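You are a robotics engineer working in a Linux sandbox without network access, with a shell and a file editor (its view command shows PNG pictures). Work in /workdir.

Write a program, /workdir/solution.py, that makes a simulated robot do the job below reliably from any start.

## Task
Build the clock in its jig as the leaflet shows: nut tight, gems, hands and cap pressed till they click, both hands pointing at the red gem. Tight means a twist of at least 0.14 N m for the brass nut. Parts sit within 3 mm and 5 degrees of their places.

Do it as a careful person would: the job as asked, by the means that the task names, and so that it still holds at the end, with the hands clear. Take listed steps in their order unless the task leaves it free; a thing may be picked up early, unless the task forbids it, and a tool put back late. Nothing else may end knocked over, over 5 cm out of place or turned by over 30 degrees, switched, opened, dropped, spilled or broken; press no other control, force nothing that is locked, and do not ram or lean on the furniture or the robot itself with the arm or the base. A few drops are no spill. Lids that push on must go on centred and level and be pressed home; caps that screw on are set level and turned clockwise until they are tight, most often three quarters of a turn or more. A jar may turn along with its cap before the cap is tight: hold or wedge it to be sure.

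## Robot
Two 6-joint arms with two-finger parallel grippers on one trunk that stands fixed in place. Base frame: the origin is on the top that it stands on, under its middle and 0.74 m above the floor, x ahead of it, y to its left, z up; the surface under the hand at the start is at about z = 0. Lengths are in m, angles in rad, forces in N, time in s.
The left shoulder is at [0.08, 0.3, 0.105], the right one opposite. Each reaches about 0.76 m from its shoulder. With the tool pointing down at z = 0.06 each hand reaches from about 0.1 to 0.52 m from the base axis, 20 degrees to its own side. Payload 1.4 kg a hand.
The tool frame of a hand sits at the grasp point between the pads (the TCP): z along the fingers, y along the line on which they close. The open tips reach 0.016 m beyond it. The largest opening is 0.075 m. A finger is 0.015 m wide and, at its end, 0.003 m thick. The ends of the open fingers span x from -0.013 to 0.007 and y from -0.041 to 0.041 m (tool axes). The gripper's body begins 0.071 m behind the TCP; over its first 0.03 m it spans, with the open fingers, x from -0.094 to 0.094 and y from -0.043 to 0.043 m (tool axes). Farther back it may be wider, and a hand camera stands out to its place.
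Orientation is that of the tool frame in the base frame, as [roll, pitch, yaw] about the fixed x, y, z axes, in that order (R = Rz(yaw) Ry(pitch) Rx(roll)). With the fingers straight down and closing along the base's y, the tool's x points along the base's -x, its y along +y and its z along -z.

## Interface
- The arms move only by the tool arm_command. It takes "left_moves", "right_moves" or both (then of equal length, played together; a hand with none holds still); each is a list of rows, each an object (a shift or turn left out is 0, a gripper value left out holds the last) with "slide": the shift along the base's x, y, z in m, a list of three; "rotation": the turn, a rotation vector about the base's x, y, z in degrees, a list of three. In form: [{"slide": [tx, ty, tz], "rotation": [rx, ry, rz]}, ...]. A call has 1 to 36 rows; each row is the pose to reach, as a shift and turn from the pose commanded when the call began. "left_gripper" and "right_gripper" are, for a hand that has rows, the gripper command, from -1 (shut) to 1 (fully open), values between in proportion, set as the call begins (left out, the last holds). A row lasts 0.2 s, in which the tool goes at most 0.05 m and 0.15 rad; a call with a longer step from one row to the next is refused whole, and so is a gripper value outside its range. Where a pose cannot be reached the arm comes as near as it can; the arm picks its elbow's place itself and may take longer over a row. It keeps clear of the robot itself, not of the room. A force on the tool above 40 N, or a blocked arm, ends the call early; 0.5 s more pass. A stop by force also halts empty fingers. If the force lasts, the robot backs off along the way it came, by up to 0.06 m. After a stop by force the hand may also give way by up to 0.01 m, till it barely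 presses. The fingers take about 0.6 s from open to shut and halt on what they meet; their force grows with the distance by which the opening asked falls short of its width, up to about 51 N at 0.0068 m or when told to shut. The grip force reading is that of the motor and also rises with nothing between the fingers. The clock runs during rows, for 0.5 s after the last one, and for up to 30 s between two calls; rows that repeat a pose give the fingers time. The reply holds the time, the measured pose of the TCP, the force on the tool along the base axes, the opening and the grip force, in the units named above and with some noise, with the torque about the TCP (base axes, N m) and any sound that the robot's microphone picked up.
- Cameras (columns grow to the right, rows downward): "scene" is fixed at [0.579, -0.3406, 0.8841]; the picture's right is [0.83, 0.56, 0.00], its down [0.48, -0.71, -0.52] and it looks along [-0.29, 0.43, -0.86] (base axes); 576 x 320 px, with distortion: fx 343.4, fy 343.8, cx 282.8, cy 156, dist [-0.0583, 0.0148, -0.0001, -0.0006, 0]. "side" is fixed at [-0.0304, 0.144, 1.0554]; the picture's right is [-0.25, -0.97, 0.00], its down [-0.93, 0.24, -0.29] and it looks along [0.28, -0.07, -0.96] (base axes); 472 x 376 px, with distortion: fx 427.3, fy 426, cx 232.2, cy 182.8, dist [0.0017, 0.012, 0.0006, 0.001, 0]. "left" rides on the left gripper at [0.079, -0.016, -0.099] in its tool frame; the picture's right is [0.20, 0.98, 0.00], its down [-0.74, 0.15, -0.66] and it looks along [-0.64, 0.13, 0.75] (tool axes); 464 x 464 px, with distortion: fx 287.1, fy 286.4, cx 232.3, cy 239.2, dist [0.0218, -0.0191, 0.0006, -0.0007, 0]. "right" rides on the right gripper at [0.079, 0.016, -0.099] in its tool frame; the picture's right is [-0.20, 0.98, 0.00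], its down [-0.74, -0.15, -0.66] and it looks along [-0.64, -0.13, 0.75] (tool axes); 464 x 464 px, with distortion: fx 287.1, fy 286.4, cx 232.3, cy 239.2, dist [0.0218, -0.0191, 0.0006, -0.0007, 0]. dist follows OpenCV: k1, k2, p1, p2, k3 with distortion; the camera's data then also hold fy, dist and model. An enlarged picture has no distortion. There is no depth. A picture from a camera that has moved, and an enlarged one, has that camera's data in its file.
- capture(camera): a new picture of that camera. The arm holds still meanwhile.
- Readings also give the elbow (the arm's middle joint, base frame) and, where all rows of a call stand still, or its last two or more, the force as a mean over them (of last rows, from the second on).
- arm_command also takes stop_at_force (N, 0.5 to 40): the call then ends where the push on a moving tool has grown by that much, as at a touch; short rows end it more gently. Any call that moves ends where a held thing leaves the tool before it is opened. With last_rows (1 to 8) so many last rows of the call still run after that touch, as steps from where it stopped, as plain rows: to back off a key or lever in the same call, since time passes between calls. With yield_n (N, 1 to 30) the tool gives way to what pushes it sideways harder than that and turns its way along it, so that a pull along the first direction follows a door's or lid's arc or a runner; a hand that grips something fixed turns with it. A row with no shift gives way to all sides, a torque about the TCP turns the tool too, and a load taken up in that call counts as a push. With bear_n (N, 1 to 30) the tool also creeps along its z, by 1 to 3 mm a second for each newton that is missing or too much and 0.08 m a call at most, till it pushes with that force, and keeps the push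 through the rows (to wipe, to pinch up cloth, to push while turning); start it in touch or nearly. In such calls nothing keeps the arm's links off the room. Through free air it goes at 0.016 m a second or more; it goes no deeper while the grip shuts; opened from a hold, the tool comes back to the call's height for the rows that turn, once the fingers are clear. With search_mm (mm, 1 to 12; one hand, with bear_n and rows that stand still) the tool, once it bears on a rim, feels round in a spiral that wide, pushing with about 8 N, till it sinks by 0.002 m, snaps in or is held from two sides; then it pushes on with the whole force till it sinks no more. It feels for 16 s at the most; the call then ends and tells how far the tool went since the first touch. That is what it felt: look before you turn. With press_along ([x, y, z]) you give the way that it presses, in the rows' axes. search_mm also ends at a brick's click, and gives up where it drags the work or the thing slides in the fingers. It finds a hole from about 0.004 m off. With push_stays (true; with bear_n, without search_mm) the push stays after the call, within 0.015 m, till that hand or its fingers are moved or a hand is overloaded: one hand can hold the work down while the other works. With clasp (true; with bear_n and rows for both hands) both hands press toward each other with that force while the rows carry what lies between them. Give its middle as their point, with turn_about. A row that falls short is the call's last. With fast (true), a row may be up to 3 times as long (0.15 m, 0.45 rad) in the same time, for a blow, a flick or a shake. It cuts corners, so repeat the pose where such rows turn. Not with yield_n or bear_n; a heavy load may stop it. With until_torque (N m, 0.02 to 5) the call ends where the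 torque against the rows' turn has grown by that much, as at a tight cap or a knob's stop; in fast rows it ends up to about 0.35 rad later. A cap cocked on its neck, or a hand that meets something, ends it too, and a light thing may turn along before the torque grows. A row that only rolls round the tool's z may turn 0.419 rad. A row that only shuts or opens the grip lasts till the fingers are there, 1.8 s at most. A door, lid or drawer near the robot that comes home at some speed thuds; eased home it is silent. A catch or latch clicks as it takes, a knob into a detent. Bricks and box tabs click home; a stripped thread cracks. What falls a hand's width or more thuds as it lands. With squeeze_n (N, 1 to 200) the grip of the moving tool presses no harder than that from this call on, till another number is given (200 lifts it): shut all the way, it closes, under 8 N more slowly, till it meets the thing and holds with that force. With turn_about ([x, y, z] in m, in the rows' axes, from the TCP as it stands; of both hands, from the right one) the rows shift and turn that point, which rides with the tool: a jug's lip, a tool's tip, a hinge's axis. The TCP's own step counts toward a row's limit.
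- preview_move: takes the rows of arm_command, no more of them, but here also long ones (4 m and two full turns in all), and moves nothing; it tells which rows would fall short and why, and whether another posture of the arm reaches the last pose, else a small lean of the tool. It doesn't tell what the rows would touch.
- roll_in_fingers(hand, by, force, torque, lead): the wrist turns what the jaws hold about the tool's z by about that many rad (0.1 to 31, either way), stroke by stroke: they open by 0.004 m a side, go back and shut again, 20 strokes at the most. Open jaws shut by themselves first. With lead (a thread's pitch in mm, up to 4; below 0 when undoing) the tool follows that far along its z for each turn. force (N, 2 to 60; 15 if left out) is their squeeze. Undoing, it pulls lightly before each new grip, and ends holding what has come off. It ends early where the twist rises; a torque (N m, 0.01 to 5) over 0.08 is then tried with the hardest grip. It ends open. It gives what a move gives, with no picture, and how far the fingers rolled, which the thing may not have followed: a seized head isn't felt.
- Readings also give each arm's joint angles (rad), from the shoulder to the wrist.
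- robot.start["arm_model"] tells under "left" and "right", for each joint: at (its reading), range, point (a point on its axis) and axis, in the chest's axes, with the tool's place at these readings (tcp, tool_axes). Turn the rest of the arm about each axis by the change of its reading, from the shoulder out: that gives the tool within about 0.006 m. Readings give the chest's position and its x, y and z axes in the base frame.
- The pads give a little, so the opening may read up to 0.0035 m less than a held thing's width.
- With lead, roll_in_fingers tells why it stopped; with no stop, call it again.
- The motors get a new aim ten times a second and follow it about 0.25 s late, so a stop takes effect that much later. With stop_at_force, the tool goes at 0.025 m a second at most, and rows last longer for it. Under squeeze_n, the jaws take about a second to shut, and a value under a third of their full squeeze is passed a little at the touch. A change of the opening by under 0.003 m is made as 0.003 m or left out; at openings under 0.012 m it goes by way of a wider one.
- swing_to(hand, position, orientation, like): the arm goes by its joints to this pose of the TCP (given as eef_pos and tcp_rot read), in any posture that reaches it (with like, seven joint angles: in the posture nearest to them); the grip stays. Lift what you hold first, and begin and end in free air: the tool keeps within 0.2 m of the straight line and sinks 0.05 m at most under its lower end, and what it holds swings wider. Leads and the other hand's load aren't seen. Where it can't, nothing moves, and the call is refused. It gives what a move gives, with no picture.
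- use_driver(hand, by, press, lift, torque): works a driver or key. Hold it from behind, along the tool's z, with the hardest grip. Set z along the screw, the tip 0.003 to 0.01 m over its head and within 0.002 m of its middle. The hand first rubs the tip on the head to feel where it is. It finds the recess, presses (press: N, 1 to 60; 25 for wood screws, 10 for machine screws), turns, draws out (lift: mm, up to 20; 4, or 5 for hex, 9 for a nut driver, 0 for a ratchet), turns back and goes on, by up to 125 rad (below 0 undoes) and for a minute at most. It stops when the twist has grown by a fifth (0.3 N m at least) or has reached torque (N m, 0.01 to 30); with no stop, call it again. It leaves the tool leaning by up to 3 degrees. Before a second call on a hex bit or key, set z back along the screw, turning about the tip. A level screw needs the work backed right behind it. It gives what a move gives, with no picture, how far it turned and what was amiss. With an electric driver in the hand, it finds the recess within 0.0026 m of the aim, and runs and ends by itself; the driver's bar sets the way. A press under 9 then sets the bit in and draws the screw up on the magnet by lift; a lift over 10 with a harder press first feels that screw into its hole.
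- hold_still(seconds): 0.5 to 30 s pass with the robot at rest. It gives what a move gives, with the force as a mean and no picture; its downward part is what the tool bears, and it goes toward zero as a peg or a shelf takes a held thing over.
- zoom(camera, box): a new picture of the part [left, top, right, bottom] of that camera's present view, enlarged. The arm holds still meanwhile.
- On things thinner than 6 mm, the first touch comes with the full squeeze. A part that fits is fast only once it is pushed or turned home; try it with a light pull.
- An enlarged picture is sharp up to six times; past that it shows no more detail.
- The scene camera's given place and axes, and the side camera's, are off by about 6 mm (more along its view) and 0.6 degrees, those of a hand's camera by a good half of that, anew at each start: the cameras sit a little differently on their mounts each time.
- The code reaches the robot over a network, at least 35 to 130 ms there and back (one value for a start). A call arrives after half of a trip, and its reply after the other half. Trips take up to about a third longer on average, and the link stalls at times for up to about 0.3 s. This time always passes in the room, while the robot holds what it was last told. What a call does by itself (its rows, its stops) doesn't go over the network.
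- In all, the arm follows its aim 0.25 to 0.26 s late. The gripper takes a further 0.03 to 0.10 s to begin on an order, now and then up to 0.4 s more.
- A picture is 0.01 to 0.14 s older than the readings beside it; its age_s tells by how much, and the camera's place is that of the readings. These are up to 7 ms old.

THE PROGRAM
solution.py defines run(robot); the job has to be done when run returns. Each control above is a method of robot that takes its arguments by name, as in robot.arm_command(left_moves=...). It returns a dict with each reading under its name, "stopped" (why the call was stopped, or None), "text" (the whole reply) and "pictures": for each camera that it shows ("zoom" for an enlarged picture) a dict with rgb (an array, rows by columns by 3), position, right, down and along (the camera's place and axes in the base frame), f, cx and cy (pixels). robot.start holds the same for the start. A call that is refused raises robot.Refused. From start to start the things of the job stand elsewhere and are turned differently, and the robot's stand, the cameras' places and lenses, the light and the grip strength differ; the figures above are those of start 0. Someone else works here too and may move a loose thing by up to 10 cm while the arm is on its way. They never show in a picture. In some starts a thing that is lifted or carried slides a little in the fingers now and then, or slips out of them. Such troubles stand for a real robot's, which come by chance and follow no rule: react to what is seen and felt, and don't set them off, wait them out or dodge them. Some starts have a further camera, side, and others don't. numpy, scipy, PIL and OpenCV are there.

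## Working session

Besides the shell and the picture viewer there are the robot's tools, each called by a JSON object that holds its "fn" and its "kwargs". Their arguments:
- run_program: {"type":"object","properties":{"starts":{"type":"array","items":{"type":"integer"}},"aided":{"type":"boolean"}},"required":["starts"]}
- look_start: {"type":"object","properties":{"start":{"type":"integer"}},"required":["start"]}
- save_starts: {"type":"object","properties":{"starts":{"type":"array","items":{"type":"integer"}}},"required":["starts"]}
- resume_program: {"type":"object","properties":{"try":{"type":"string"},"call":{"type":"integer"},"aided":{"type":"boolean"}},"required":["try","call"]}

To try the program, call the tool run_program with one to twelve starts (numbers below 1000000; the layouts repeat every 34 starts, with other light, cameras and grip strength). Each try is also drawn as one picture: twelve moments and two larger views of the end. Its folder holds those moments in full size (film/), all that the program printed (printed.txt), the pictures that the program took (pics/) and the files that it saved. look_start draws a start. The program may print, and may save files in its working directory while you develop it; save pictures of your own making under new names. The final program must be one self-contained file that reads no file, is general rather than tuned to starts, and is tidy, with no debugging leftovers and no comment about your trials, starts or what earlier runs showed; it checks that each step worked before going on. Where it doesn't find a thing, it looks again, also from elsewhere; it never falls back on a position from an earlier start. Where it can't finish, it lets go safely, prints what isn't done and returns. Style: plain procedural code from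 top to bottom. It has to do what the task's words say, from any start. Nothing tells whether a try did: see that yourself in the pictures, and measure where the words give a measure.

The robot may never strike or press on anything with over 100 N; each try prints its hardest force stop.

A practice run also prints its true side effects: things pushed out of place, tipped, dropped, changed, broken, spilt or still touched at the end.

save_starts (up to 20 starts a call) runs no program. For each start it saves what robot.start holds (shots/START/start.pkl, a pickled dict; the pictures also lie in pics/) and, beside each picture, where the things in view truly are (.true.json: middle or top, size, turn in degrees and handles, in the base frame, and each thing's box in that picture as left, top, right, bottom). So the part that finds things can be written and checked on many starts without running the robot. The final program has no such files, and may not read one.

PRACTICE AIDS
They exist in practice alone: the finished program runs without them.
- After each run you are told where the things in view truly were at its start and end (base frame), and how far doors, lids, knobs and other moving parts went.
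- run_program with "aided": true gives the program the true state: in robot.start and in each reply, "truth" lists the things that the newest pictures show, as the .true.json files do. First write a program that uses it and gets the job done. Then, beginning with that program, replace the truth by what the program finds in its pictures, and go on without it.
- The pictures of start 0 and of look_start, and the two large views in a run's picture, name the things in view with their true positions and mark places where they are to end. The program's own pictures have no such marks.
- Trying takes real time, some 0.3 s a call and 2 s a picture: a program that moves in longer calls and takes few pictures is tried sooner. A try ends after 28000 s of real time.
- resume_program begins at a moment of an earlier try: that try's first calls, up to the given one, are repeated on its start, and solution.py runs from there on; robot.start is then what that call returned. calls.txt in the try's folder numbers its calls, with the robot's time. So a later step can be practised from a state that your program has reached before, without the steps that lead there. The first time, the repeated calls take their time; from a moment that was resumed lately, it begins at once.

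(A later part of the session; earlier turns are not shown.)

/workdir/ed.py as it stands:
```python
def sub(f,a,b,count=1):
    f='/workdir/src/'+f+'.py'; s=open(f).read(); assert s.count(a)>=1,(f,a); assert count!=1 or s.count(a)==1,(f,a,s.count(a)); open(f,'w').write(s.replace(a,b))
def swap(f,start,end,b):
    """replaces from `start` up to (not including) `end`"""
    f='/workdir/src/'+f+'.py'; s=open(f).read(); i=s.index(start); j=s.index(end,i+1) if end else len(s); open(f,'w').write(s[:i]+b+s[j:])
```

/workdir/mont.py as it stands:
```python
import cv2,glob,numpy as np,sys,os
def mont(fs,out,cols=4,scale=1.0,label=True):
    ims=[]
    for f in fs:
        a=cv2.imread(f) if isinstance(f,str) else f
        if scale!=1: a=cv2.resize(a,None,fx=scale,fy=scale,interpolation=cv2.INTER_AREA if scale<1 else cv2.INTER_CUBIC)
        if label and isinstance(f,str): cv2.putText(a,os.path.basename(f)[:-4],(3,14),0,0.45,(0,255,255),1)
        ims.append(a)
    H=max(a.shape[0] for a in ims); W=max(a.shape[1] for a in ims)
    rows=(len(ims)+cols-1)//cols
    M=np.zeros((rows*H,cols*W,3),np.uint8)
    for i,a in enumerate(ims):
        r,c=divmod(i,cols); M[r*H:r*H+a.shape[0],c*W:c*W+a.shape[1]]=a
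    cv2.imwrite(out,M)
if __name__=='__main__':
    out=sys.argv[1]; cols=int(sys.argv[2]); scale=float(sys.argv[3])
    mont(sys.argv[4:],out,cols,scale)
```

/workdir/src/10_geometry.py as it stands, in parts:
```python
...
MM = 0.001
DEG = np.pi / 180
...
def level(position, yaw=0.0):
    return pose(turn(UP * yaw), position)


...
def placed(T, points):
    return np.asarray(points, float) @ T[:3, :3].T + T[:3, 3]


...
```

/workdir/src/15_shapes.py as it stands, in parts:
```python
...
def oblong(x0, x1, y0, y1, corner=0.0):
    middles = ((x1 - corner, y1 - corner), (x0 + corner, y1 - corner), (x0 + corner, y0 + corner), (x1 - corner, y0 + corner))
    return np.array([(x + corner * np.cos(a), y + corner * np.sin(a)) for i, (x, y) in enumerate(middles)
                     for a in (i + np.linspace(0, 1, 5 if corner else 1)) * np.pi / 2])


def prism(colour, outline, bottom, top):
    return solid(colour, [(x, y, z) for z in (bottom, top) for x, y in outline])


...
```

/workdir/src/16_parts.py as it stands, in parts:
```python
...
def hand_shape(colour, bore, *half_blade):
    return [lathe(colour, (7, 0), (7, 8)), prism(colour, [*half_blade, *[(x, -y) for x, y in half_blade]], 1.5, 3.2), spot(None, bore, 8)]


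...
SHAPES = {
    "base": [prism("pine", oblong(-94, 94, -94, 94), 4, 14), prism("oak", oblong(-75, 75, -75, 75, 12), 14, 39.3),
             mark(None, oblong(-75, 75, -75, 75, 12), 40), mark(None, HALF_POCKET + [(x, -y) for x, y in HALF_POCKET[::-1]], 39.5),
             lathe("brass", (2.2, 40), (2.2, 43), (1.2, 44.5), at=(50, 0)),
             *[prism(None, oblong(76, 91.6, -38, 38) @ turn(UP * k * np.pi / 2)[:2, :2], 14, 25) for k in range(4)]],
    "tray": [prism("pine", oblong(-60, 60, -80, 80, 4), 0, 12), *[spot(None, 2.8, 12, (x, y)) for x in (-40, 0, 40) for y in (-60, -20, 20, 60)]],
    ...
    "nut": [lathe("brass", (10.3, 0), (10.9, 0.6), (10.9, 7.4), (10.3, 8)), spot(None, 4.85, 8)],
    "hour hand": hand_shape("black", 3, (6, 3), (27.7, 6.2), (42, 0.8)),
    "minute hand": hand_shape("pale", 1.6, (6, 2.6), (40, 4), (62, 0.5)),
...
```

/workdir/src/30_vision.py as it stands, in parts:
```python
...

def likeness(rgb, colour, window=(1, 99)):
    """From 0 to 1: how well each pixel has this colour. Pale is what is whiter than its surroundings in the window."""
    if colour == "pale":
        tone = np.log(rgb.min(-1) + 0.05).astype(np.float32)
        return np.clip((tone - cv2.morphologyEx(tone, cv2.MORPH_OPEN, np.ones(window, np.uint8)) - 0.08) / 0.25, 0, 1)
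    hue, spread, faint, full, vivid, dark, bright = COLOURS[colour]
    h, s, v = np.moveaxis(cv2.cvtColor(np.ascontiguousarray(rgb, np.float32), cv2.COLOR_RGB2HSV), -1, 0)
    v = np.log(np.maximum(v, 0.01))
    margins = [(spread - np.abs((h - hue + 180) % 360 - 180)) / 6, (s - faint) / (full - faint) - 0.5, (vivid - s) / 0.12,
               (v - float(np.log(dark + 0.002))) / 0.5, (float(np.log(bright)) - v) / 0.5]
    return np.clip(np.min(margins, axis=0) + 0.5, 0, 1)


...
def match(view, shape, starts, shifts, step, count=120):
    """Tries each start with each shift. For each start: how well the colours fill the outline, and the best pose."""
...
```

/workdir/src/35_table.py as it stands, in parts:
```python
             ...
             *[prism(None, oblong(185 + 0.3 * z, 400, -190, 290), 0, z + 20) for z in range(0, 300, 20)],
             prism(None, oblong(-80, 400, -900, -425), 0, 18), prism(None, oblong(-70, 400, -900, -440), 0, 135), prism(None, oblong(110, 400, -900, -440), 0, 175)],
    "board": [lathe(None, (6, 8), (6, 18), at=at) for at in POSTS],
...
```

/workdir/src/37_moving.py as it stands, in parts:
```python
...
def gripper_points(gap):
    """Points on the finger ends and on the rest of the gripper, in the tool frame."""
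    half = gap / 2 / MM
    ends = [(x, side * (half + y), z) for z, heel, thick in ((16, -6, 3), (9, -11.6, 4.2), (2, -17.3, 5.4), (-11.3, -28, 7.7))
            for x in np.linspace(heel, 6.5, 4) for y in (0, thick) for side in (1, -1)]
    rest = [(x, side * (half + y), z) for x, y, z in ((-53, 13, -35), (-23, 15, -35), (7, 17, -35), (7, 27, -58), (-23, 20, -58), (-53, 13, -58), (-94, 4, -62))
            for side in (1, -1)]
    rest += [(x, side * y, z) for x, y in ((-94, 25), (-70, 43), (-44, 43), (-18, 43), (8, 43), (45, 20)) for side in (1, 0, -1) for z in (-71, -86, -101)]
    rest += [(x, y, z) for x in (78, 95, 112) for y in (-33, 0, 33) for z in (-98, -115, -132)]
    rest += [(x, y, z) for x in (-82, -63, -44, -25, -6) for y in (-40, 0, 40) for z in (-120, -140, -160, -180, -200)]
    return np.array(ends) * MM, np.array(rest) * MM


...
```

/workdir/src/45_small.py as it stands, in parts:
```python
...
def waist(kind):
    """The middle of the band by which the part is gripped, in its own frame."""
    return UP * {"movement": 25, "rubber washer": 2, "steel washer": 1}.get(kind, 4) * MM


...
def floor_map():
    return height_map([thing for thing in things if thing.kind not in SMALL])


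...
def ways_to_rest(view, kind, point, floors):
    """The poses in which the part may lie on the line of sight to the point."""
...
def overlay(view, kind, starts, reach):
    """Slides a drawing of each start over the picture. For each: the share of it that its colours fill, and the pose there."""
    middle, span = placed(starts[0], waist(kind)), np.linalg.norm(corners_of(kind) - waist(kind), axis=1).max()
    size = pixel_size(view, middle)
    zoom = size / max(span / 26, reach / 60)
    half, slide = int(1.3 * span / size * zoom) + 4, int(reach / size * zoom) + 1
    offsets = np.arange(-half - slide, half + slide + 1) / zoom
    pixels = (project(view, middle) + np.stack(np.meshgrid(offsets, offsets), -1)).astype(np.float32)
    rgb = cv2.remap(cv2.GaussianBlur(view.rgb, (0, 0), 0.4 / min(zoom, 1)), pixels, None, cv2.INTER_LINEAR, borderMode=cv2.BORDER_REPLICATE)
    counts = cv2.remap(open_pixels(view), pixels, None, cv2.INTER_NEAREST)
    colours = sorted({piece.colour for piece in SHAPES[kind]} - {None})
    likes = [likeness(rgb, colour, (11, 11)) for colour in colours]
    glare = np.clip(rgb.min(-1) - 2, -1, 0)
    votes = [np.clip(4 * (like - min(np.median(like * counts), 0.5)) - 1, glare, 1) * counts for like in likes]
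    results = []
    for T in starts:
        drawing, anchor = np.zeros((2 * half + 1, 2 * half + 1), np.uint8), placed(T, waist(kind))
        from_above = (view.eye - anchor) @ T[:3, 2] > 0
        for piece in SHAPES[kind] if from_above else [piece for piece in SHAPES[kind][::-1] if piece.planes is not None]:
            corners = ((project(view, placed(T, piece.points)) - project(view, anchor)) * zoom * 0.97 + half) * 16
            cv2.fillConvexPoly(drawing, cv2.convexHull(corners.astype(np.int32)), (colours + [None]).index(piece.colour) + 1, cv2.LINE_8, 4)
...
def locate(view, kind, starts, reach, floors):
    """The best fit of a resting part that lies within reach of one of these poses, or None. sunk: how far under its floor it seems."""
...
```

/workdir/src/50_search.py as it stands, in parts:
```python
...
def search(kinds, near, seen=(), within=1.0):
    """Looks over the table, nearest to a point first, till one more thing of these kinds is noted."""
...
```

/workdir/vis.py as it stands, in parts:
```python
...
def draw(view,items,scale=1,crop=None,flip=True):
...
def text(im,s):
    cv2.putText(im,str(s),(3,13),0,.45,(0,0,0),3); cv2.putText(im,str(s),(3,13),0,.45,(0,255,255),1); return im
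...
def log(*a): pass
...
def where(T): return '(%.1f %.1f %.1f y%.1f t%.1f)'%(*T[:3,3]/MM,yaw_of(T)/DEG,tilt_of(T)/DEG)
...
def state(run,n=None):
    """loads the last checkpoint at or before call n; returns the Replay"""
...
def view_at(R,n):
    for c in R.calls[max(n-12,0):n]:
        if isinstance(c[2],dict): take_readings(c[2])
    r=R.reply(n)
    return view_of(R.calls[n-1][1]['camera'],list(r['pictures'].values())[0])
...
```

```bash
cd /workdir; cat src/75_dial.py src/80_nut.py src/90_job.py dev.py
```

```text
# ---------------------------------------------------------------- the dial: pinched at its rim by the left hand, watched by the right

RIM_GAP, RIM_BITE, RIM_CLEAR = 0.022, 0.011, -0.014


def rim_grasp(angle, slant, pitch, bite=RIM_BITE):
    """A pose of the tool in the dial's frame: at this angle round the rim, slanted from the radius and pitched down, camera up."""
    R = turn(UP * (angle + slant + np.pi)) @ turn([0, pitch, 0]) @ np.array([[0.0, 0, 1], [-1, 0, 0], [0, -1, 0]])
    return pose(R, turn(UP * angle) @ [DIAL_RADIUS - bite, 0, 2 * MM] - 0.014 * R[:, 2])


def ways_to_pinch(D, slant, angles, pitches, gap, heights, lift):
    """For the dial at D: the costs, angles and pitches of the grasps that can be reached, left, and lifted."""
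    ways = []
    for angle in np.array(angles) * DEG:
        for pitch in np.array(pitches) * DEG:
            poses = [D @ rim_grasp(angle, slant, pitch, bite) for bite in (RIM_BITE, RIM_CLEAR)]
            room = min(joints_for("left", shifted(T, height * UP))[1] for T in poses for height in (0, lift))
            if room > 0.04 and all(clearance(heights, placed(T, gripper_points(gap)[1])) > 2 * MM for T in poses):
                ways.append((4 * max(0.22 - room, 0) + pitch, angle, pitch))
    return ways


def plan_dial(dial, seat):
    """How to pinch the dial where it lies and at its seat, so that little is left to turn."""
    heights, plans = height_map([thing for thing in things if thing is not dial], 4 * MM), []
    for slant in np.arange(-20, 71, 10) * DEG:
        picks = ways_to_pinch(dial.T, slant, range(0, 360, 5), (16, 20, 24), RIM_GAP, heights, 0.06)
        sets = ways_to_pinch(shifted(seat, 4 * MM * UP), slant, range(60, 300, 5), (6, 8, 10, 13), 0.012, heights, 0.06)
        plans += [(pick[0] + 2 * put[0] + 0.15 * abs(slant) + 0.3 * abs(wrap(pick[1] - put[1])) + 0.3 * abs(np.sin(2 * put[1])), slant, pick[1:], put[1:])
                  for pick in picks for put in sets]
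    if not plans:
        raise Trouble("the dial lies where it cannot be gripped")
    return min(plans)[1:]


def watch(kind, T, reach, turns=(-6, -3, 0, 3, 6)):
    """Where the right camera shows the base or the dial, which is about at T."""
    view, slack = close_up("right", T[:3, 3], 0.135), [4 * DEG] * 3 + [0.01] * 3
    starts = [T @ level((0, 0, 0), a * DEG) for a in turns]
    ranked = match(view, SHAPES[kind], starts, grid([reach, reach, 0], reach / 4) @ view.T[:3, :3].T, reach / 4)
    found = max((fit([view], SHAPES[kind], start, slack, 4 * MM) for start in (T, ranked[0][1], ranked[1][1])), key=lambda found: found.quality)
    righted = twelve_o_clock(view, found.T) if kind == "dial" else None
    if righted is not None:
        found = fit([view], SHAPES[kind], righted, slack, 2 * MM)
    log("watch", kind, found.quality, found.T, dm(difference(found.T, T)), righted is not None)
    if found.quality < 0.25:
        raise Trouble(f"the {kind} is not where it should be")
    return found.T


def post_watcher(seat):
    """Sets the right camera to watch the seat."""
    T = viewpoint("right", seat[:3, 3], room_around(things + [Record(kind="dial", T=shifted(seat, 0.1 * UP))]), 0.33)
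    if T is None:
        raise Trouble("there is no place from which to watch the jig")
    park("left")
    travel("right", T)


def pinch_dial(seat):
    """Takes the dial up. Returns how it is held, with the grasps in which it was taken and is to be laid on the seat."""
    set_gap("left", RIM_GAP)
    for _ in range(3):
        dial = the("dial")
        slant, (angle, pitch), (last_angle, last_pitch) = plan_dial(dial, seat)
        log("dial plan", slant / DEG, angle / DEG, pitch / DEG, last_angle / DEG, last_pitch / DEG)
        before = rim_grasp(angle, slant, pitch, RIM_CLEAR)
        travel("left", shifted(dial.T @ before, 0.05 * UP))
        try:
            check_host("left", dial, 0.28)
        except Trouble:
            look_for(dial, 1.0)
            post_watcher(seat)
            continue
        follow("left", [dial.T @ before], 0.012)
        settle("left", dial.T @ before, 1.5 * MM, 2 * MM)
        check_host("left", dial)
        settle("left", dial.T @ rim_grasp(angle, slant, pitch), 1.2 * MM, 1.5 * MM)
        set_gap("left", 0.0, 12)
        follow("left", [shifted(dial.T @ rim_grasp(angle, slant, pitch), 0.07 * UP)], 0.008)
        set_gap("left", 0.0)
        log("dial gap", gap_of("left") / MM)
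        if gap_of("left") > 0.7 * MM:
            note("pedestal", flat_at(dial.T, 0))
            return Record(hand="left", thing=dial, inside=inverse(rim_grasp(angle, slant, 0)),
                          first=(dial.T, angle, slant, pitch), last=(seat, last_angle, slant, last_pitch))
        set_gap("left", RIM_GAP)
    raise Trouble("the dial could not be gripped")


def dial_over(held, place, height):
    """The pose of the tool that holds the dial's middle this high over the place."""
    R = (place[0] @ rim_grasp(*place[1:]))[:3, :3]
    return pose(R, place[0][:3, 3] + height * UP - R @ held.inside[:3, 3])


def release_dial(held, place):
    """Lets the dial down on its far edge, opens, follows its near edge down and draws away."""
    follow("left", [dial_over(held, place, 0.010)], 0.004)
    held.thing.T = level(place[0][:3, 3], yaw_of(tool("left") @ held.inside))
    set_gap("left", 0.010)
    under, clear = (shifted(place[0] @ rim_grasp(*place[1:], bite), 4 * MM * UP) for bite in (RIM_BITE, RIM_CLEAR))
    follow("left", [under], 0.005)
    follow("left", [clear, shifted(clear, 0.06 * UP)], 0.008)


def lay_dial(seat, correction):
    """Lowers the dial over the movement's thread, turned as it comes. Where that fails it goes back to where it lay."""
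    held = pinch_dial(seat)
    try:
        travel("left", dial_over(held, held.last, 0.055), held)
        for height in (0.045, 0.042, 0.028, 0.018):
            held.thing.T = correction @ watch("dial", inverse(correction) @ tool("left") @ held.inside, 0.012)
            held.inside = inverse(tool("left")) @ held.thing.T
            log("dial off", placed(inverse(seat), held.thing.T[:3, 3]) / MM, tilt_of(held.thing.T) / DEG)
            settle("left", dial_over(held, held.last, height), 0.8 * MM, 2 * MM)
    except Trouble:
        follow("left", [dial_over(held, held.last, 0.06)], 0.008)
        travel("left", dial_over(held, held.first, 0.07), held)
        settle("left", dial_over(held, held.first, 0.035), 2 * MM, 2 * MM)
        release_dial(held, held.first)
        raise
    release_dial(held, held.last)


def turn_dial(seat, correction):
    """Strokes the dial's rim with the shut fingers till the peg drops into its hole."""
    dial, ended = the("dial"), None

    def at_rim(angle, radius, height=-4 * MM):
        return seat @ level((0, 0, 0), angle) @ pose(hand_turn(-np.pi / 2), [radius, 0, height + 0.016])

    set_gap("left", 0.0)
    for _ in range(12):
        dial.T = correction @ watch("dial", inverse(correction) @ flat_at(dial.T, seat[2, 3] + 2 * MM), 0.008, range(-15, 15, 3))
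        lies = inverse(seat) @ dial.T
        log("dial lies", lies)
        if np.linalg.norm(lies[:3, 3]) > 9 * MM:
            raise Trouble("the dial is not on the movement's thread")
        if abs(yaw_of(lies)) < 3.5 * DEG and tilt_of(lies) + lies[2, 3] / PEG_RADIUS < 3.3 * DEG:
            rise("left", 0.04)
            dial.T, dial.fixed = seat.copy(), True
            return
        sweep = -np.sign(yaw_of(lies)) * min(1.1 * abs(yaw_of(lies)) + 6 * DEG, 56 * DEG)
        arc = np.pi / 2 + sweep * np.linspace(-0.5, 0.5, 4 + int(abs(sweep) / (4 * DEG)))
        if ended is None:
            travel("left", at_rim(arc[0], 0.112, 0.03))
        else:
            follow("left", [at_rim(a, 0.112) for a in np.linspace(ended, arc[0], 4)])
        settle("left", at_rim(arc[0], 0.110), 2 * MM, 1.5 * MM)
        follow("left", [at_rim(a, 0.104) for a in [arc[0]] * 5 + list(arc)], bear_n=3, press_along=[0, -1, 0])
        log("stroked", inverse(seat) @ tool("left"), reading["left_contact_force"])
        ended = arc[-1]
        follow("left", [at_rim(ended, 0.112)], 0.006)
        dial.T = dial.T @ level((0, 0, 0), np.sign(sweep) * min(0.9 * abs(sweep), abs(yaw_of(lies))))
    raise Trouble("the dial does not drop onto its peg")


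def fit_dial():
    seat = the("base").T @ level(BASE_TOP * UP)
    post_watcher(seat)
    correction = the("base").T @ inverse(watch("base", the("base").T, 0.012))
    for _ in range(3):
        try:
            if np.linalg.norm((the("dial").T - seat)[:3, 3]) > 9 * MM:
                lay_dial(seat, correction)
                checkpoint("dial on")
            return turn_dial(seat, correction)
        except Trouble as trouble:
            print(f"dial: {trouble}")
            log("TROUBLE", "dial", trouble)
            rise("left", 0.03)
    raise Trouble("the dial could not be set in")


# ---------------------------------------------------------------- the nut

NUT_GAP, SNUG, TIGHT = 0.036, 0.1, 0.22


def over_nut(angle, height=0.0):
    axis = placed(the("dial").T, [0, 0, 0.0245 + height])
    return pose(hand_turn(bearing_of("left", axis) + angle * DEG), axis)


def nut_stroke(snug):
    """Turns the nut on by one stroke of the wrist. Returns the degrees turned, and whether the twist stopped it."""
    def present_angle():
        return wrap(yaw_of(inverse(over_nut(0)) @ tool("left"))) / -DEG

    first, last, pace = (80, -40, 5) if snug else (105, -105, 7)
    follow("left", [over_nut(a) for a in np.linspace(present_angle(), first, 2 + int(abs(first - present_angle()) / 20))], fast=True)
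    settle("left", over_nut(first), 1.5 * MM, 2 * MM)
    set_gap("left", 0.0, 200 if snug else 20)
    if not -4 * MM < gap_of("left") - width_of("nut") < 2 * MM:
        raise Trouble("the nut is not between the fingers")
    reply = follow("left", [over_nut(a) for a in np.arange(first - pace, last - 1, -pace)], until_torque=TIGHT if snug else SNUG)
    turned = first - present_angle()
    log("nut turned", turned, reply["stopped"], reading["left_contact_force"], reading["left_wrist_torque"])
    set_gap("left", NUT_GAP)
    return turned, "torque" in str(reply["stopped"])


def tighten_nut():
    """Runs the nut down stroke by stroke, and once it is snug turns it on with the hardest grip till it is tight."""
    total, snug, in_place = 0.0, False, False
    set_gap("left", NUT_GAP)
    for _ in range(22):
        try:
            if not in_place:
                reach_for("left", over_nut(0, 0.035))
                check_host("left", the("dial"))
                settle("left", over_nut(0, 0.022), 1.5 * MM, 4 * MM)
                follow("left", [over_nut(0)], 0.008)
            turned, stopped = nut_stroke(snug)
        except Trouble as trouble:
            print(f"nut: {trouble}")
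            log("TROUBLE", "nut", trouble)
            set_gap("left", NUT_GAP)
            rise("left", 0.035)
            in_place = False
            continue
        total, in_place = total + turned, True
        if snug and stopped and total > 4 * 360:
            rise("left", 0.04)
            return
        snug = stopped
    raise Trouble("the nut does not get tight")


# ---------------------------------------------------------------- the job

GEM_HOURS = {"red gem": (12,), "blue gem": (3, 6, 9), "green gem": (1, 4, 7, 10), "pink gem": (2, 5, 8, 11)}
JOB = ["movement", "rubber washer", "dial", "steel washer", "nut",
       *[kind for kind, hours in GEM_HOURS.items() for _ in hours], "hour hand", "minute hand", "cap"]
# On what a part goes, how it is lowered and checked, and in mm: how high its seat is on that, how far over the seat it enters, and is let go.
SEATS = {
    "movement": ("base", lower_movement, lies_home, 20, 20, 0),
    "rubber washer": ("base", lower_washer, washer_is_down, 36, 39, 21),
    "steel washer": ("dial", lower_washer, washer_is_down, 4, 31, 13),
    "nut": ("dial", lower_nut, nut_is_on, 6, 29, 6),
    **dict.fromkeys(GEM_HOURS, ("dial", press_in, has_clicked, 4, 4, 0)),
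    "hour hand": ("dial", press_in, has_clicked, 14, 20.5, 0),
    "minute hand": ("dial", press_in, has_clicked, 22, 12.5, 0),
    "cap": ("dial", press_in, has_clicked, 30, 4.5, 0),
}


def step_for(kind):
    host, lower, is_home, height, entry, drop = SEATS[kind]
    places = [turn(-UP * hour * np.pi / 6) @ [GEM_RING, 0, 0] for hour in GEM_HOURS[kind]] if kind in GEM_HOURS else [np.zeros(3)]
    seats = [level(place + height * MM * UP) for place in places]
    taken = [thing.T[:3, 3] for thing in all_of(kind) if thing.fixed]
    seats = [seat for seat in seats if all(np.linalg.norm((the(host).T @ seat)[:3, 3] - place) > 0.01 for place in taken)]
    return Record(host=the(host), seats=seats, entry=entry * MM, drop=drop * MM, lower=lower, is_home=is_home)


def do(item):
    if item == "dial":
        fit_dial()
    else:
        install(item, step_for(item))
    if item == "nut":
        checkpoint("nut on")
        tighten_nut()


def clear_hands():
    """Lays down what is still held and takes both hands away from the clock."""
    for hand in sorted(HANDS, key=lambda hand: (holding[hand] is None, hand == "left")):
        try:
            if tool(hand)[2, 3] < 0.1:
                rise(hand, 0.04)
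            if holding[hand] and still_held(holding[hand]):
                lay_down(holding[hand])
            park(hand)
        except Trouble as trouble:
            print(f"{hand} hand: {trouble}")


def run(given):
    global robot
    robot = given
    take_readings(robot.start)
    left_to_do = list(JOB)
    try:
        survey()
        checkpoint("survey")
        while left_to_do:
            do(left_to_do[0])
            checkpoint(left_to_do[0])
            left_to_do.pop(0)
    except Trouble as trouble:
        print(f"Stopped, because {trouble}.")
        log("STOPPED", trouble)
    clear_hands()
    print("Not done: " + ", ".join(left_to_do) if left_to_do else "The clock is built.")
import pickle, time, base64, zlib, traceback
LOG=open('log.txt','w'); REC=open('rec.pkl','wb'); CALLS=[0]; T0=time.time(); T1=[]
def fmt(x):
    if isinstance(x,np.ndarray): return np.round(x,1).tolist() if x.ndim==1 else where(x)
    return round(float(x),2) if isinstance(x,(float,np.floating)) else x
def where(T): return '(%.1f %.1f %.1f y%.1f t%.1f)'%(*T[:3,3]/MM,yaw_of(T)/DEG,tilt_of(T)/DEG)
def log(*a): print('[%d %ds]'%(CALLS[0],time.time()-T0),*[fmt(x) for x in a],file=LOG,flush=True)
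def dm(d): return 'r%s s%s'%(np.round(d[:3]/DEG,1).tolist(),np.round(d[3:]/MM,1).tolist())
def slim(r): return {**r,'pictures':{k:{**p,'rgb':None} for k,p in r.get('pictures',{}).items()}}
plain_call=call
def call(control,**a):
    if CALLS[0]==0 and REC.tell()==0: pickle.dump(robot.start,REC)
    CALLS[0]+=1
    if not T1: T1.append(time.time())
    if time.time()-T1[0]>globals().get('LIMIT',4800): log('TIMEOUT'); raise SystemError('out of real time')
    try: r=plain_call(control,**a)
    except Trouble as e:
        pickle.dump((control,a,str(e)),REC); REC.flush(); log('REFUSED',e); raise
    pickle.dump((control,a,slim(r)),REC); REC.flush()
    extra={k:v for k,v in r.items() if 'cx and cy' not in k and not k.startswith(HANDS+('chest',)) and k not in('text','clock','pictures','truth','arm_model','taken') and v is not None}
    for k in r:
        if 'out of reach' in k: extra[k[:20]]=str(r[k])[-70:]
    if extra: log('  >',control,{k:v for k,v in a.items() if 'moves' not in k},extra)
    return r
STATE=('things','fixes','arm_error','mount_error','mount_given','table_colour','opening','lenses','reading','read_pose','trim','holding','fallen','NAME')
NAME={}
def checkpoint(name):
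    log('CHECKPOINT',name); NAME['n']=name if name!='resumed' else NAME.get('n'); pickle.dump({k:globals()[k] for k in STATE},open('state_%d.pkl'%CALLS[0],'wb'))
def resume(r):
    global robot
    robot=r; log('start keys',[k for k in r.start if not k.startswith(HANDS)],r.start.get('clock'))
    st=pickle.loads(zlib.decompress(base64.b64decode(BLOB)))
    key=min(st,key=lambda k:abs(k-r.start.get('clock',k))); s=st[key]
    for k,v in s.items(): globals()[k]=v
    for t in things: t.tried=getattr(t,'tried',[])
    take_readings(r.start); checkpoint('resumed')
def go_on(r):
    resume(r); todo=list(JOB); the('base').fixed=True
    for t in things:
        if t.fixed and t.kind in todo: todo.remove(t.kind)
    try:
        if NAME.get('n')=='nut on': tighten_nut(); checkpoint('nut')
        while todo and todo[0] not in globals().get('UNTIL',()):
            if todo[0] not in globals().get('SKIP',()): do(todo[0]); checkpoint(todo[0])
            todo.pop(0)
    except Trouble as e: log('STOPPED',e); print('stopped',e)
    clear_hands(); print('not done',todo)
```

```bash
cd /workdir; cat > p1.py <<'EOF'
from ed import *
sub('37_moving', """    rest += [(x, side * y, z) for x, y in ((-94, 25)""", """    rest += [(-96, y, -55) for y in (-43, -25, 0, 25, 43)]
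    rest += [(x, side * y, z) for x, y in ((-94, 25)""")
sub('35_table', "oblong(-80, 400, -900, -425), 0, 18), prism(None, oblong(-70, 400, -900, -440), 0, 135), prism(None, oblong(110, 400, -900, -440), 0, 175)",
 "oblong(-80, 400, -900, -437), 0, 18), prism(None, oblong(-70, 400, -900, -451), 0, 135), prism(None, oblong(110, 400, -900, -451), 0, 175)")
EOF
python3 p1.py; cat vis.py; cat m1.py; ls runs | tr '\n' ' '
```

```text
# offline helpers: from vis import *
import glob,pickle,sys,time
exec(''.join(open(f).read() for f in sorted(glob.glob('/workdir/src/*.py'))))
from mont import mont
np.set_printoptions(precision=2,suppress=True,linewidth=170)
def begin(start):
    take_readings(start)
    for h in HANDS:
        if h in start['pictures']:
            mount_given[h]=inverse(read_pose[h])@camera_pose(start['pictures'][h]); f=view_of(h,start['pictures'][h]); lenses[h]=Record(K=f.K,dist=f.dist,size=np.array(f.rgb.shape[1::-1]))
def draw(view,items,scale=1,crop=None,flip=True):
    im=cv2.resize(view.raw[:,:,::-1].astype(np.uint8),None,fx=scale,fy=scale,interpolation=cv2.INTER_CUBIC); allp=[]
    for shape,T in items:
        P,N,C=outline_of(view,shape,T,600); P=P[in_sight(view,P)]
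        uv=(project(view,P)+.5)*scale-.5; allp.append(uv)
        for u in uv: cv2.circle(im,tuple(np.round(u*16).astype(int)),8,(0,255,0),-1,cv2.LINE_AA,4)
    if crop and allp and len(np.concatenate(allp)):
        a=np.concatenate(allp); c=(a.min(0)+a.max(0))/2; r=int(np.ptp(a,axis=0).max()/2*1.25+8)
        im=cv2.resize(cv2.getRectSubPix(im,(2*r,2*r),tuple(map(float,c))),(crop,crop),interpolation=cv2.INTER_AREA)
    return im[::-1,::-1].copy() if flip else im
def text(im,s):
    cv2.putText(im,str(s),(3,13),0,.45,(0,0,0),3); cv2.putText(im,str(s),(3,13),0,.45,(0,255,255),1); return im
NAME={}
def log(*a): pass
def dm(d): return 'r%s s%s'%(np.round(d[:3]/DEG,1).tolist(),np.round(d[3:]/MM,1).tolist())
def where(T): return '(%.1f %.1f %.1f y%.1f t%.1f)'%(*T[:3,3]/MM,yaw_of(T)/DEG,tilt_of(T)/DEG)
from replay import Replay
def state(run,n=None):
    """loads the last checkpoint at or before call n; returns the Replay"""
    R=Replay(run); begin(R.start); fs=sorted((int(f.split('_')[-1][:-4]),f) for f in glob.glob(R.dir+'/state_*.pkl'))
    fs=[f for k,f in fs if n is None or k<=n]
    if fs:
        for k,v in pickle.load(open(fs[-1],'rb')).items():
            g=globals().get(k,{})
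            if isinstance(g,list): g[:]=v
            else: g.update(v)
    return R
def view_at(R,n):
    for c in R.calls[max(n-12,0):n]:
        if isinstance(c[2],dict): take_readings(c[2])
    r=R.reply(n)
    return view_of(R.calls[n-1][1]['camera'],list(r['pictures'].values())[0])
def pictures_of(R): return [i+1 for i in sorted(R.pic)]
import json
def truth_list(s): return list({(t['name'],tuple(t['centre'])):t for f in glob.glob(f'/workdir/shots/{int(s)%34}/pics/*.true.json') for t in json.load(open(f))['things']}.values())
def truth(s): return {t['name']:t for t in truth_list(s)}
# m1.py run "[calls]" [size] [cols]: raw pictures
from vis import *
R=state(sys.argv[1]); ims=[]; sz=int(sys.argv[3]) if len(sys.argv)>3 else 320
for n in eval(sys.argv[2],{'P':pictures_of(R)}):
    v=view_at(R,n); ims.append(text(cv2.resize(draw(v,[]),(sz,sz),interpolation=cv2.INTER_AREA),f'{n} {v.camera[0]}'))
mont(ims,'v/a.png',int(sys.argv[4]) if len(sys.argv)>4 else 5)
003_start0 004_start0 005_start25 006_start0 006_start2 006_start34 007_start0 007_start19 007_start27 007_start6 008_start0 008_start68 009_start0 009_start14 009_start19 009_start25 009_start27 009_start6 010_start0 010_start6 011_start0 012_start5 012_start6 013_start0 014_start0 015_start0 016_start0 017_start0 018_start0 019_start0 020_start0 021_start0 022_start0 023_start0 024_start0 025_start0 026_start0 027_start1 027_start16 027_start2 027_start6 028_start1 029_start0 029_start1 029_start14 029_start19 029_start2 029_start20 029_start25 029_start3 029_start6 029_start9 
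```

```bash
cd /workdir; python3 m1.py 029_start20 "[696,697,704,705,709]" 300 5; cp v/a.png v/b.png; python3 m1.py 029_start3 "[656,657,620,624,634]" 300 5; python3 -c "
from PIL import Image
a=Image.open('v/b.png');b=Image.open('v/a.png');c=Image.new('RGB',(a.width,a.height+b.height));c.paste(a,(0,0));c.paste(b,(0,a.height));c.save('v/c.png')"
```

```text
(no output)
```

View /workdir/v/c.png

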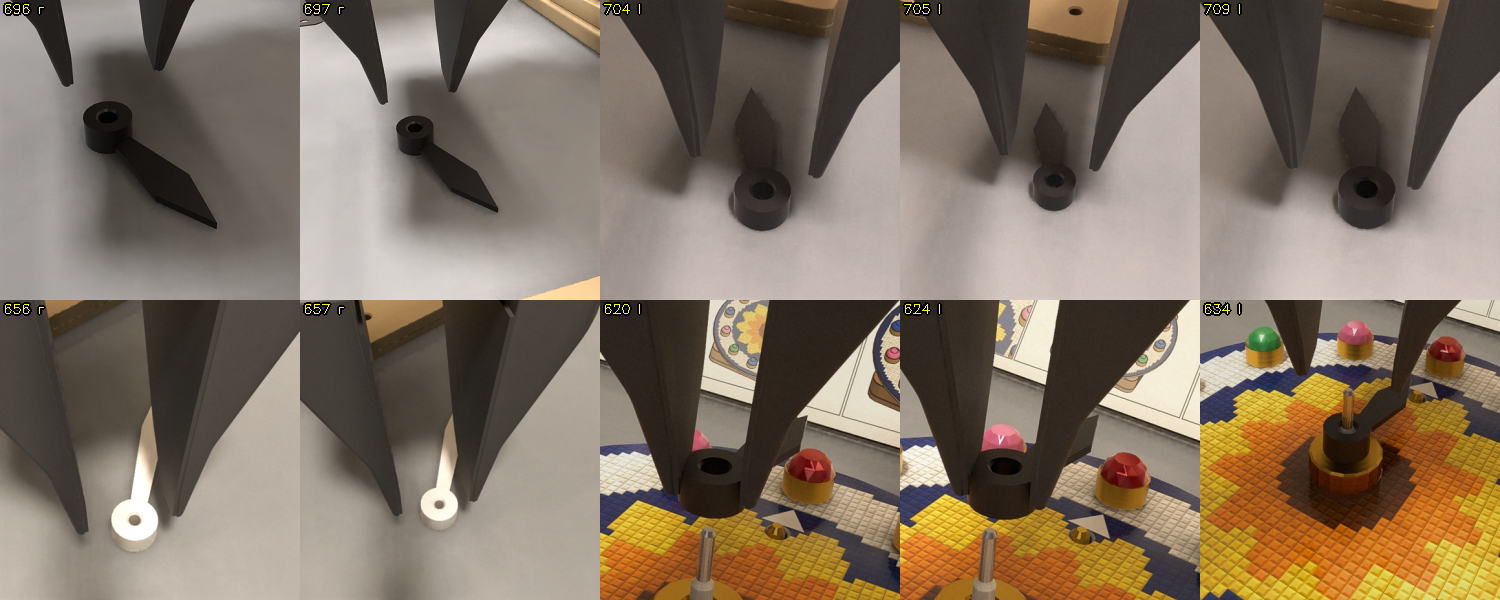

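```bash
cd /workdir; grep -a -n "hour hand\|minute hand" runs/029_start20/log.txt | cut -c1-190 | tail -22; grep -a "minute hand" runs/029_start3/log.txt | cut -c1-190 | head -20 | tail -18
```

```text
591:[877 3111s] plan hour hand (139.2 53.7 0.1 y-63.9 t0.6) left (139.2 53.8 17.8 y101.1 t175.5) lean 5.0 direct True 0.14
592:[879 3114s] inspect failed hour hand None
593:[880 3114s] inspect failed hour hand None
594:[882 3116s] search ['hour hand'] [120.0, 56.5, 0.0] 1 [('hour hand', '(139.2 53.7 0.1 y-63.9 t0.6)')]
595:[882 3116s] plan hour hand (139.2 53.7 0.1 y-63.9 t0.6) left (139.2 53.8 17.8 y101.1 t175.6) lean 5.0 direct True 0.14
596:[884 3118s] inspect failed hour hand None
597:[885 3119s] inspect failed hour hand None
598:[887 3121s] search ['hour hand'] [120.0, 56.5, 0.0] 1 [('hour hand', '(139.5 53.8 0.1 y-63.9 t0.6)')]
599:[887 3121s] plan hour hand (139.5 53.8 0.1 y-63.9 t0.6) left (139.5 53.9 17.8 y101.2 t175.6) lean 5.0 direct True 0.14
600:[890 3124s] inspect failed hour hand None
601:[891 3125s] inspect failed hour hand None
602:[893 3127s] search ['hour hand'] [120.0, 56.5, 0.0] 1 [('hour hand', '(139.2 53.5 0.1 y-63.9 t0.6)')]
603:[893 3127s] plan hour hand (139.2 53.5 0.1 y-63.9 t0.6) left (139.2 53.6 17.8 y101.1 t175.6) lean 5.0 direct True 0.14
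604:[895 3129s] inspect failed hour hand None
605:[896 3130s] inspect failed hour hand None
606:[898 3132s] search ['hour hand'] [120.0, 56.5, 0.0] 1 [('hour hand', '(139.2 53.2 0.1 y-64.0 t0.6)')]
607:[898 3132s] plan hour hand (139.2 53.2 0.1 y-64.0 t0.6) left (139.3 53.3 17.8 y101.1 t175.6) lean 5.0 direct True 0.14
608:[900 3134s] inspect failed hour hand None
609:[901 3135s] inspect failed hour hand None
610:[903 3137s] search ['hour hand'] [120.0, 56.5, 0.0] 1 [('hour hand', '(139.4 53.3 0.1 y-64.0 t0.6)')]
611:[903 3137s] TROUBLE hour hand the hour hand could not be gripped
612:[903 3137s] STOPPED the hour hand could not be set in
[41 147s] survey [('base', '(342.3 229.6 0.0 y-0.3 t0.0)'), ('tray', '(298.0 -5.3 0.0 y-0.2 t0.0)'), ('dial', '(389.7 532.8 30.0 y-7.8 t0.0)'), ('board', '(465.0 -51.3 0.0 y-2.7 t0.0)'), ('n
[634 1884s] plan minute hand (490.8 -61.7 18.0 y-92.7 t0.3) right (490.9 -62.5 35.7 y102.3 t174.9) lean -5.0 direct False 1.72
[640 1895s] inspect failed minute hand None
[641 1896s] inspect failed minute hand None
[643 1900s] search ['minute hand'] [480.0, -50.6, 8.0] 1 [('minute hand', '(494.1 -60.3 18.0 y-93.0 t0.2)')]
[643 1901s] plan minute hand (494.1 -60.3 18.0 y-93.0 t0.2) right (494.2 -61.0 35.7 y102.0 t175.1) lean -5.0 direct False 1.76
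[645 1905s] inspect right minute hand (494.9 -63.3 15.6 y-93.3 t0.9) q 0.87 s 0.22 moved [0.9, -3.0, -2.4] sunk 2.49
[652 1919s] in hand minute hand q 0.88 s 0.09 r[0.6, -5.9, 7.5] s[0.9, -0.2, -0.6] [0.8, -0.1, 13.1]
[656 1924s] inspect failed minute hand None
[657 1925s] inspect failed minute hand None
[661 1937s] search ['minute hand'] [160.0, 69.4, 0.0] 1 []
[663 1940s] search ['minute hand'] [200.0, 29.4, 0.0] 1 [('minute hand', '(149.8 57.7 0.0 y-50.6 t0.2)')]
[663 1940s] plan minute hand (149.8 57.7 0.0 y-50.6 t0.2) left (149.8 57.5 17.2 y114.4 t179.8) lean 0.0 direct True 0.12
[665 1942s] inspect left minute hand (149.2 55.7 -0.3 y-51.1 t1.8) q 0.81 s 0.19 moved [-0.4, -2.1, -0.4] sunk 0.57
[673 1954s] in hand minute hand q 0.51 s 0.17 r[-0.2, -1.4, 0.3] s[0.9, 0.1, 0.4] [0.8, 0.1, 13.9]
[682 1987s] lies minute hand (-0.4 0.8 0.9 y0.9 t1.2) 0.72 0.29
[682 1987s] CHECKPOINT minute hand
```

```bash
cd /workdir; cat > i1.py <<'EOF'
# i1.py kindpart runs...: re-runs locate on the logged close looks
from vis import *
import re
def parse(s):
    x,y,z,a,t=map(float,re.match(r'\((\S+) (\S+) (\S+) y(\S+) t(\S+)\)',s).groups()); return level(np.array([x,y,z])*MM,a*DEG)
def looks(run,part):
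    prior={}; out=[]; last=None
    for l in open(f'runs/{run}/log.txt',errors='ignore'):
        m=re.match(r'\[(\d+) \d+s\] (.*)',l)
        if not m: continue
        n,s=int(m[1]),m[2]; ps=re.findall(r'\([^()]*t[\d.]+\)',s)
        if s.startswith('plan'): last=parse(ps[0])
        if s.startswith('lay '): last=parse(ps[1])
        if s.startswith('inspect') and part in s:
            kind=re.search(r'(hour hand|minute hand|cap|\w+ gem|nut|\w+ washer|movement|gem)',s)[1]
            out.append((n,kind,last,'failed' not in s))
    return out
if __name__=='__main__':
  ims=[]
  for run in sys.argv[2:]:
    for n,kind,T,ok in looks(run,sys.argv[1])[:14]:
        R=state(run,n); v=view_at(R,n); floors=floor_map(); t0=time.time()
        c=placed(T,waist(kind)); starts=ways_to_rest(v,kind,c,floors)
        rk=overlay(v,kind,starts,0.013)
        f=locate(v,kind,starts,0.013,floors)
        print(run,n,kind,ok,'ov %.2f'%rk[0][0],f and '%s q%.2f s%.2f sunk%.1f'%(where(f.T),f.quality,f.score,f.sunk/MM),'%.1fs'%(time.time()-t0))
        ims.append(text(cv2.resize(draw(v,[(SHAPES[kind],f.T if f else rk[0][1])]),(230,230),interpolation=cv2.INTER_AREA),f'{n} {f and round(f.quality,2)}'))
  mont(ims,'v/a.png',7)
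EOF
python3 i1.py hand 029_start3 029_start6 029_start20
```

```text
029_start3 610 hour hand True ov 0.33 (499.5 39.3 18.3 y-91.8 t1.6) q0.63 s0.45 sunk-0.2 0.2s
029_start3 640 minute hand False ov 0.08 None 0.1s
029_start3 641 minute hand False ov 0.09 None 0.1s
029_start3 645 minute hand True ov 0.18 (494.9 -63.3 15.6 y-93.3 t0.9) q0.87 s0.22 sunk2.5 0.2s
029_start3 656 minute hand False ov 0.15 None 0.2s
029_start3 657 minute hand False ov 0.14 None 0.2s
029_start3 665 minute hand True ov 0.16 (149.2 55.7 -0.3 y-51.1 t1.8) q0.81 s0.19 sunk0.6 0.2s
029_start6 554 hour hand True ov 0.34 (473.8 151.6 2.4 y-91.2 t0.4) q0.57 s0.53 sunk5.6 0.2s
029_start6 556 hour hand True ov 0.42 (474.7 162.7 17.6 y-91.4 t2.2) q0.54 s0.55 sunk0.7 0.2s
029_start6 559 hour hand True ov 0.38 (474.7 162.7 16.5 y-91.5 t0.6) q0.53 s0.49 sunk1.6 0.2s
029_start20 679 hour hand True ov 0.41 (498.1 -26.0 15.1 y-91.2 t1.4) q0.58 s0.61 sunk3.1 0.2s
029_start20 682 hour hand True ov 0.56 (498.7 -25.3 15.5 y-90.9 t1.6) q0.61 s0.59 sunk2.7 0.2s
029_start20 696 hour hand False ov 0.48 None 0.2s
029_start20 697 hour hand False ov 0.50 (137.9 58.7 0.2 y-64.5 t1.3) q0.51 s0.43 sunk-0.1 0.2s
029_start20 704 hour hand False ov 0.25 None 0.2s
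029_start20 705 hour hand False ov 0.24 None 0.2s
029_start20 709 hour hand False ov 0.21 None 0.2s
029_start20 710 hour hand False ov 0.21 None 0.2s
029_start20 714 hour hand False ov 0.24 None 0.2s
029_start20 715 hour hand False ov 0.27 None 0.2s
029_start20 719 hour hand False ov 0.23 None 0.2s
029_start20 720 hour hand False ov 0.26 None 0.2s
029_start20 724 hour hand False ov 0.26 None 0.2s
029_start20 725 hour hand False ov 0.22 None 0.2s
```

```bash
cd /workdir; cat > p2.py <<'EOF'
from ed import *
swap('30_vision','def likeness','    hue, spread, faint','''def likeness(rgb, colour, window=(1, 99)):
    """From 0 to 1: how well each pixel has this colour. Pale and dark are so against their surroundings in the window."""
    if colour in ("pale", "dark"):
        tone = (np.log(rgb.min(-1) + 0.05) if colour == "pale" else -np.log(rgb.max(-1) + 0.05)).astype(np.float32)
        return np.clip((tone - cv2.morphologyEx(tone, cv2.MORPH_OPEN, np.ones(window, np.uint8)) - 0.08) / 0.25, 0, 1)
''')
sub('16_parts','hand_shape("black"','hand_shape("dark"')
sub('45_small','zoom = size / max(span / 26, reach / 60)','grain = max(min(span / 26, 1 * MM), reach / 60)\n    zoom = size / grain')
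sub('45_small','''    likes = [likeness(rgb, colour, (11, 11)) for colour in colours]
''','''    if counts.any():
        rgb[counts == 0] = np.median(rgb[counts > 0], axis=0)
    likes = [likeness(rgb, colour, 2 * [int(0.022 / grain)]) for colour in colours]
''')
EOF
python3 p2.py; python3 i1.py hand 029_start3 029_start6 029_start20
```

```text
029_start3 610 hour hand True ov 0.58 None 0.3s
029_start3 640 minute hand False ov 0.51 (495.0 -62.8 16.0 y-93.3 t0.9) q0.83 s0.71 sunk2.1 0.3s
029_start3 641 minute hand False ov 0.51 (495.0 -62.6 16.4 y-93.3 t0.7) q0.80 s0.75 sunk1.7 0.3s
029_start3 645 minute hand True ov 0.53 (494.9 -63.3 15.6 y-93.3 t0.9) q0.87 s0.82 sunk2.5 0.3s
029_start3 656 minute hand False ov 0.29 (153.1 54.9 -5.5 y-51.3 t1.0) q0.58 s0.43 sunk5.6 0.3s
029_start3 657 minute hand False ov 0.27 (153.1 54.9 -5.5 y-51.4 t0.6) q0.53 s0.39 sunk5.5 0.4s
029_start3 665 minute hand True ov 0.29 (149.2 55.7 -0.3 y-51.1 t1.8) q0.81 s0.47 sunk0.6 0.4s
029_start6 554 hour hand True ov 0.44 None 0.3s
029_start6 556 hour hand True ov 0.43 None 0.3s
029_start6 559 hour hand True ov 0.44 None 0.3s
029_start20 679 hour hand True ov 0.67 (497.2 -28.1 16.5 y-92.5 t1.9) q0.66 s0.71 sunk1.7 0.3s
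029_start20 682 hour hand True ov 0.74 (498.7 -25.5 15.5 y-91.6 t1.6) q0.57 s0.71 sunk2.7 0.3s
029_start20 696 hour hand False ov 0.84 (137.9 57.5 0.9 y-64.3 t1.8) q0.72 s0.75 sunk-0.7 0.3s
029_start20 697 hour hand False ov 0.84 (137.9 58.7 0.2 y-64.6 t1.2) q0.63 s0.74 sunk-0.1 0.3s
029_start20 704 hour hand False ov 0.41 (140.6 50.3 -3.7 y-64.0 t1.2) q0.55 s0.51 sunk3.8 0.3s
029_start20 705 hour hand False ov 0.44 None 0.3s
029_start20 709 hour hand False ov 0.45 (140.4 50.8 -2.9 y-64.0 t1.5) q0.56 s0.50 sunk3.0 0.3s
029_start20 710 hour hand False ov 0.46 (140.8 49.8 -4.3 y-63.9 t0.5) q0.56 s0.50 sunk4.4 0.3s
029_start20 714 hour hand False ov 0.44 None 0.3s
029_start20 715 hour hand False ov 0.49 None 0.3s
029_start20 719 hour hand False ov 0.41 None 0.3s
029_start20 720 hour hand False ov 0.47 None 0.3s
029_start20 724 hour hand False ov 0.43 (140.3 50.3 -3.1 y-64.0 t1.2) q0.52 s0.51 sunk3.2 0.3s
029_start20 725 hour hand False ov 0.49 None 0.3s
```

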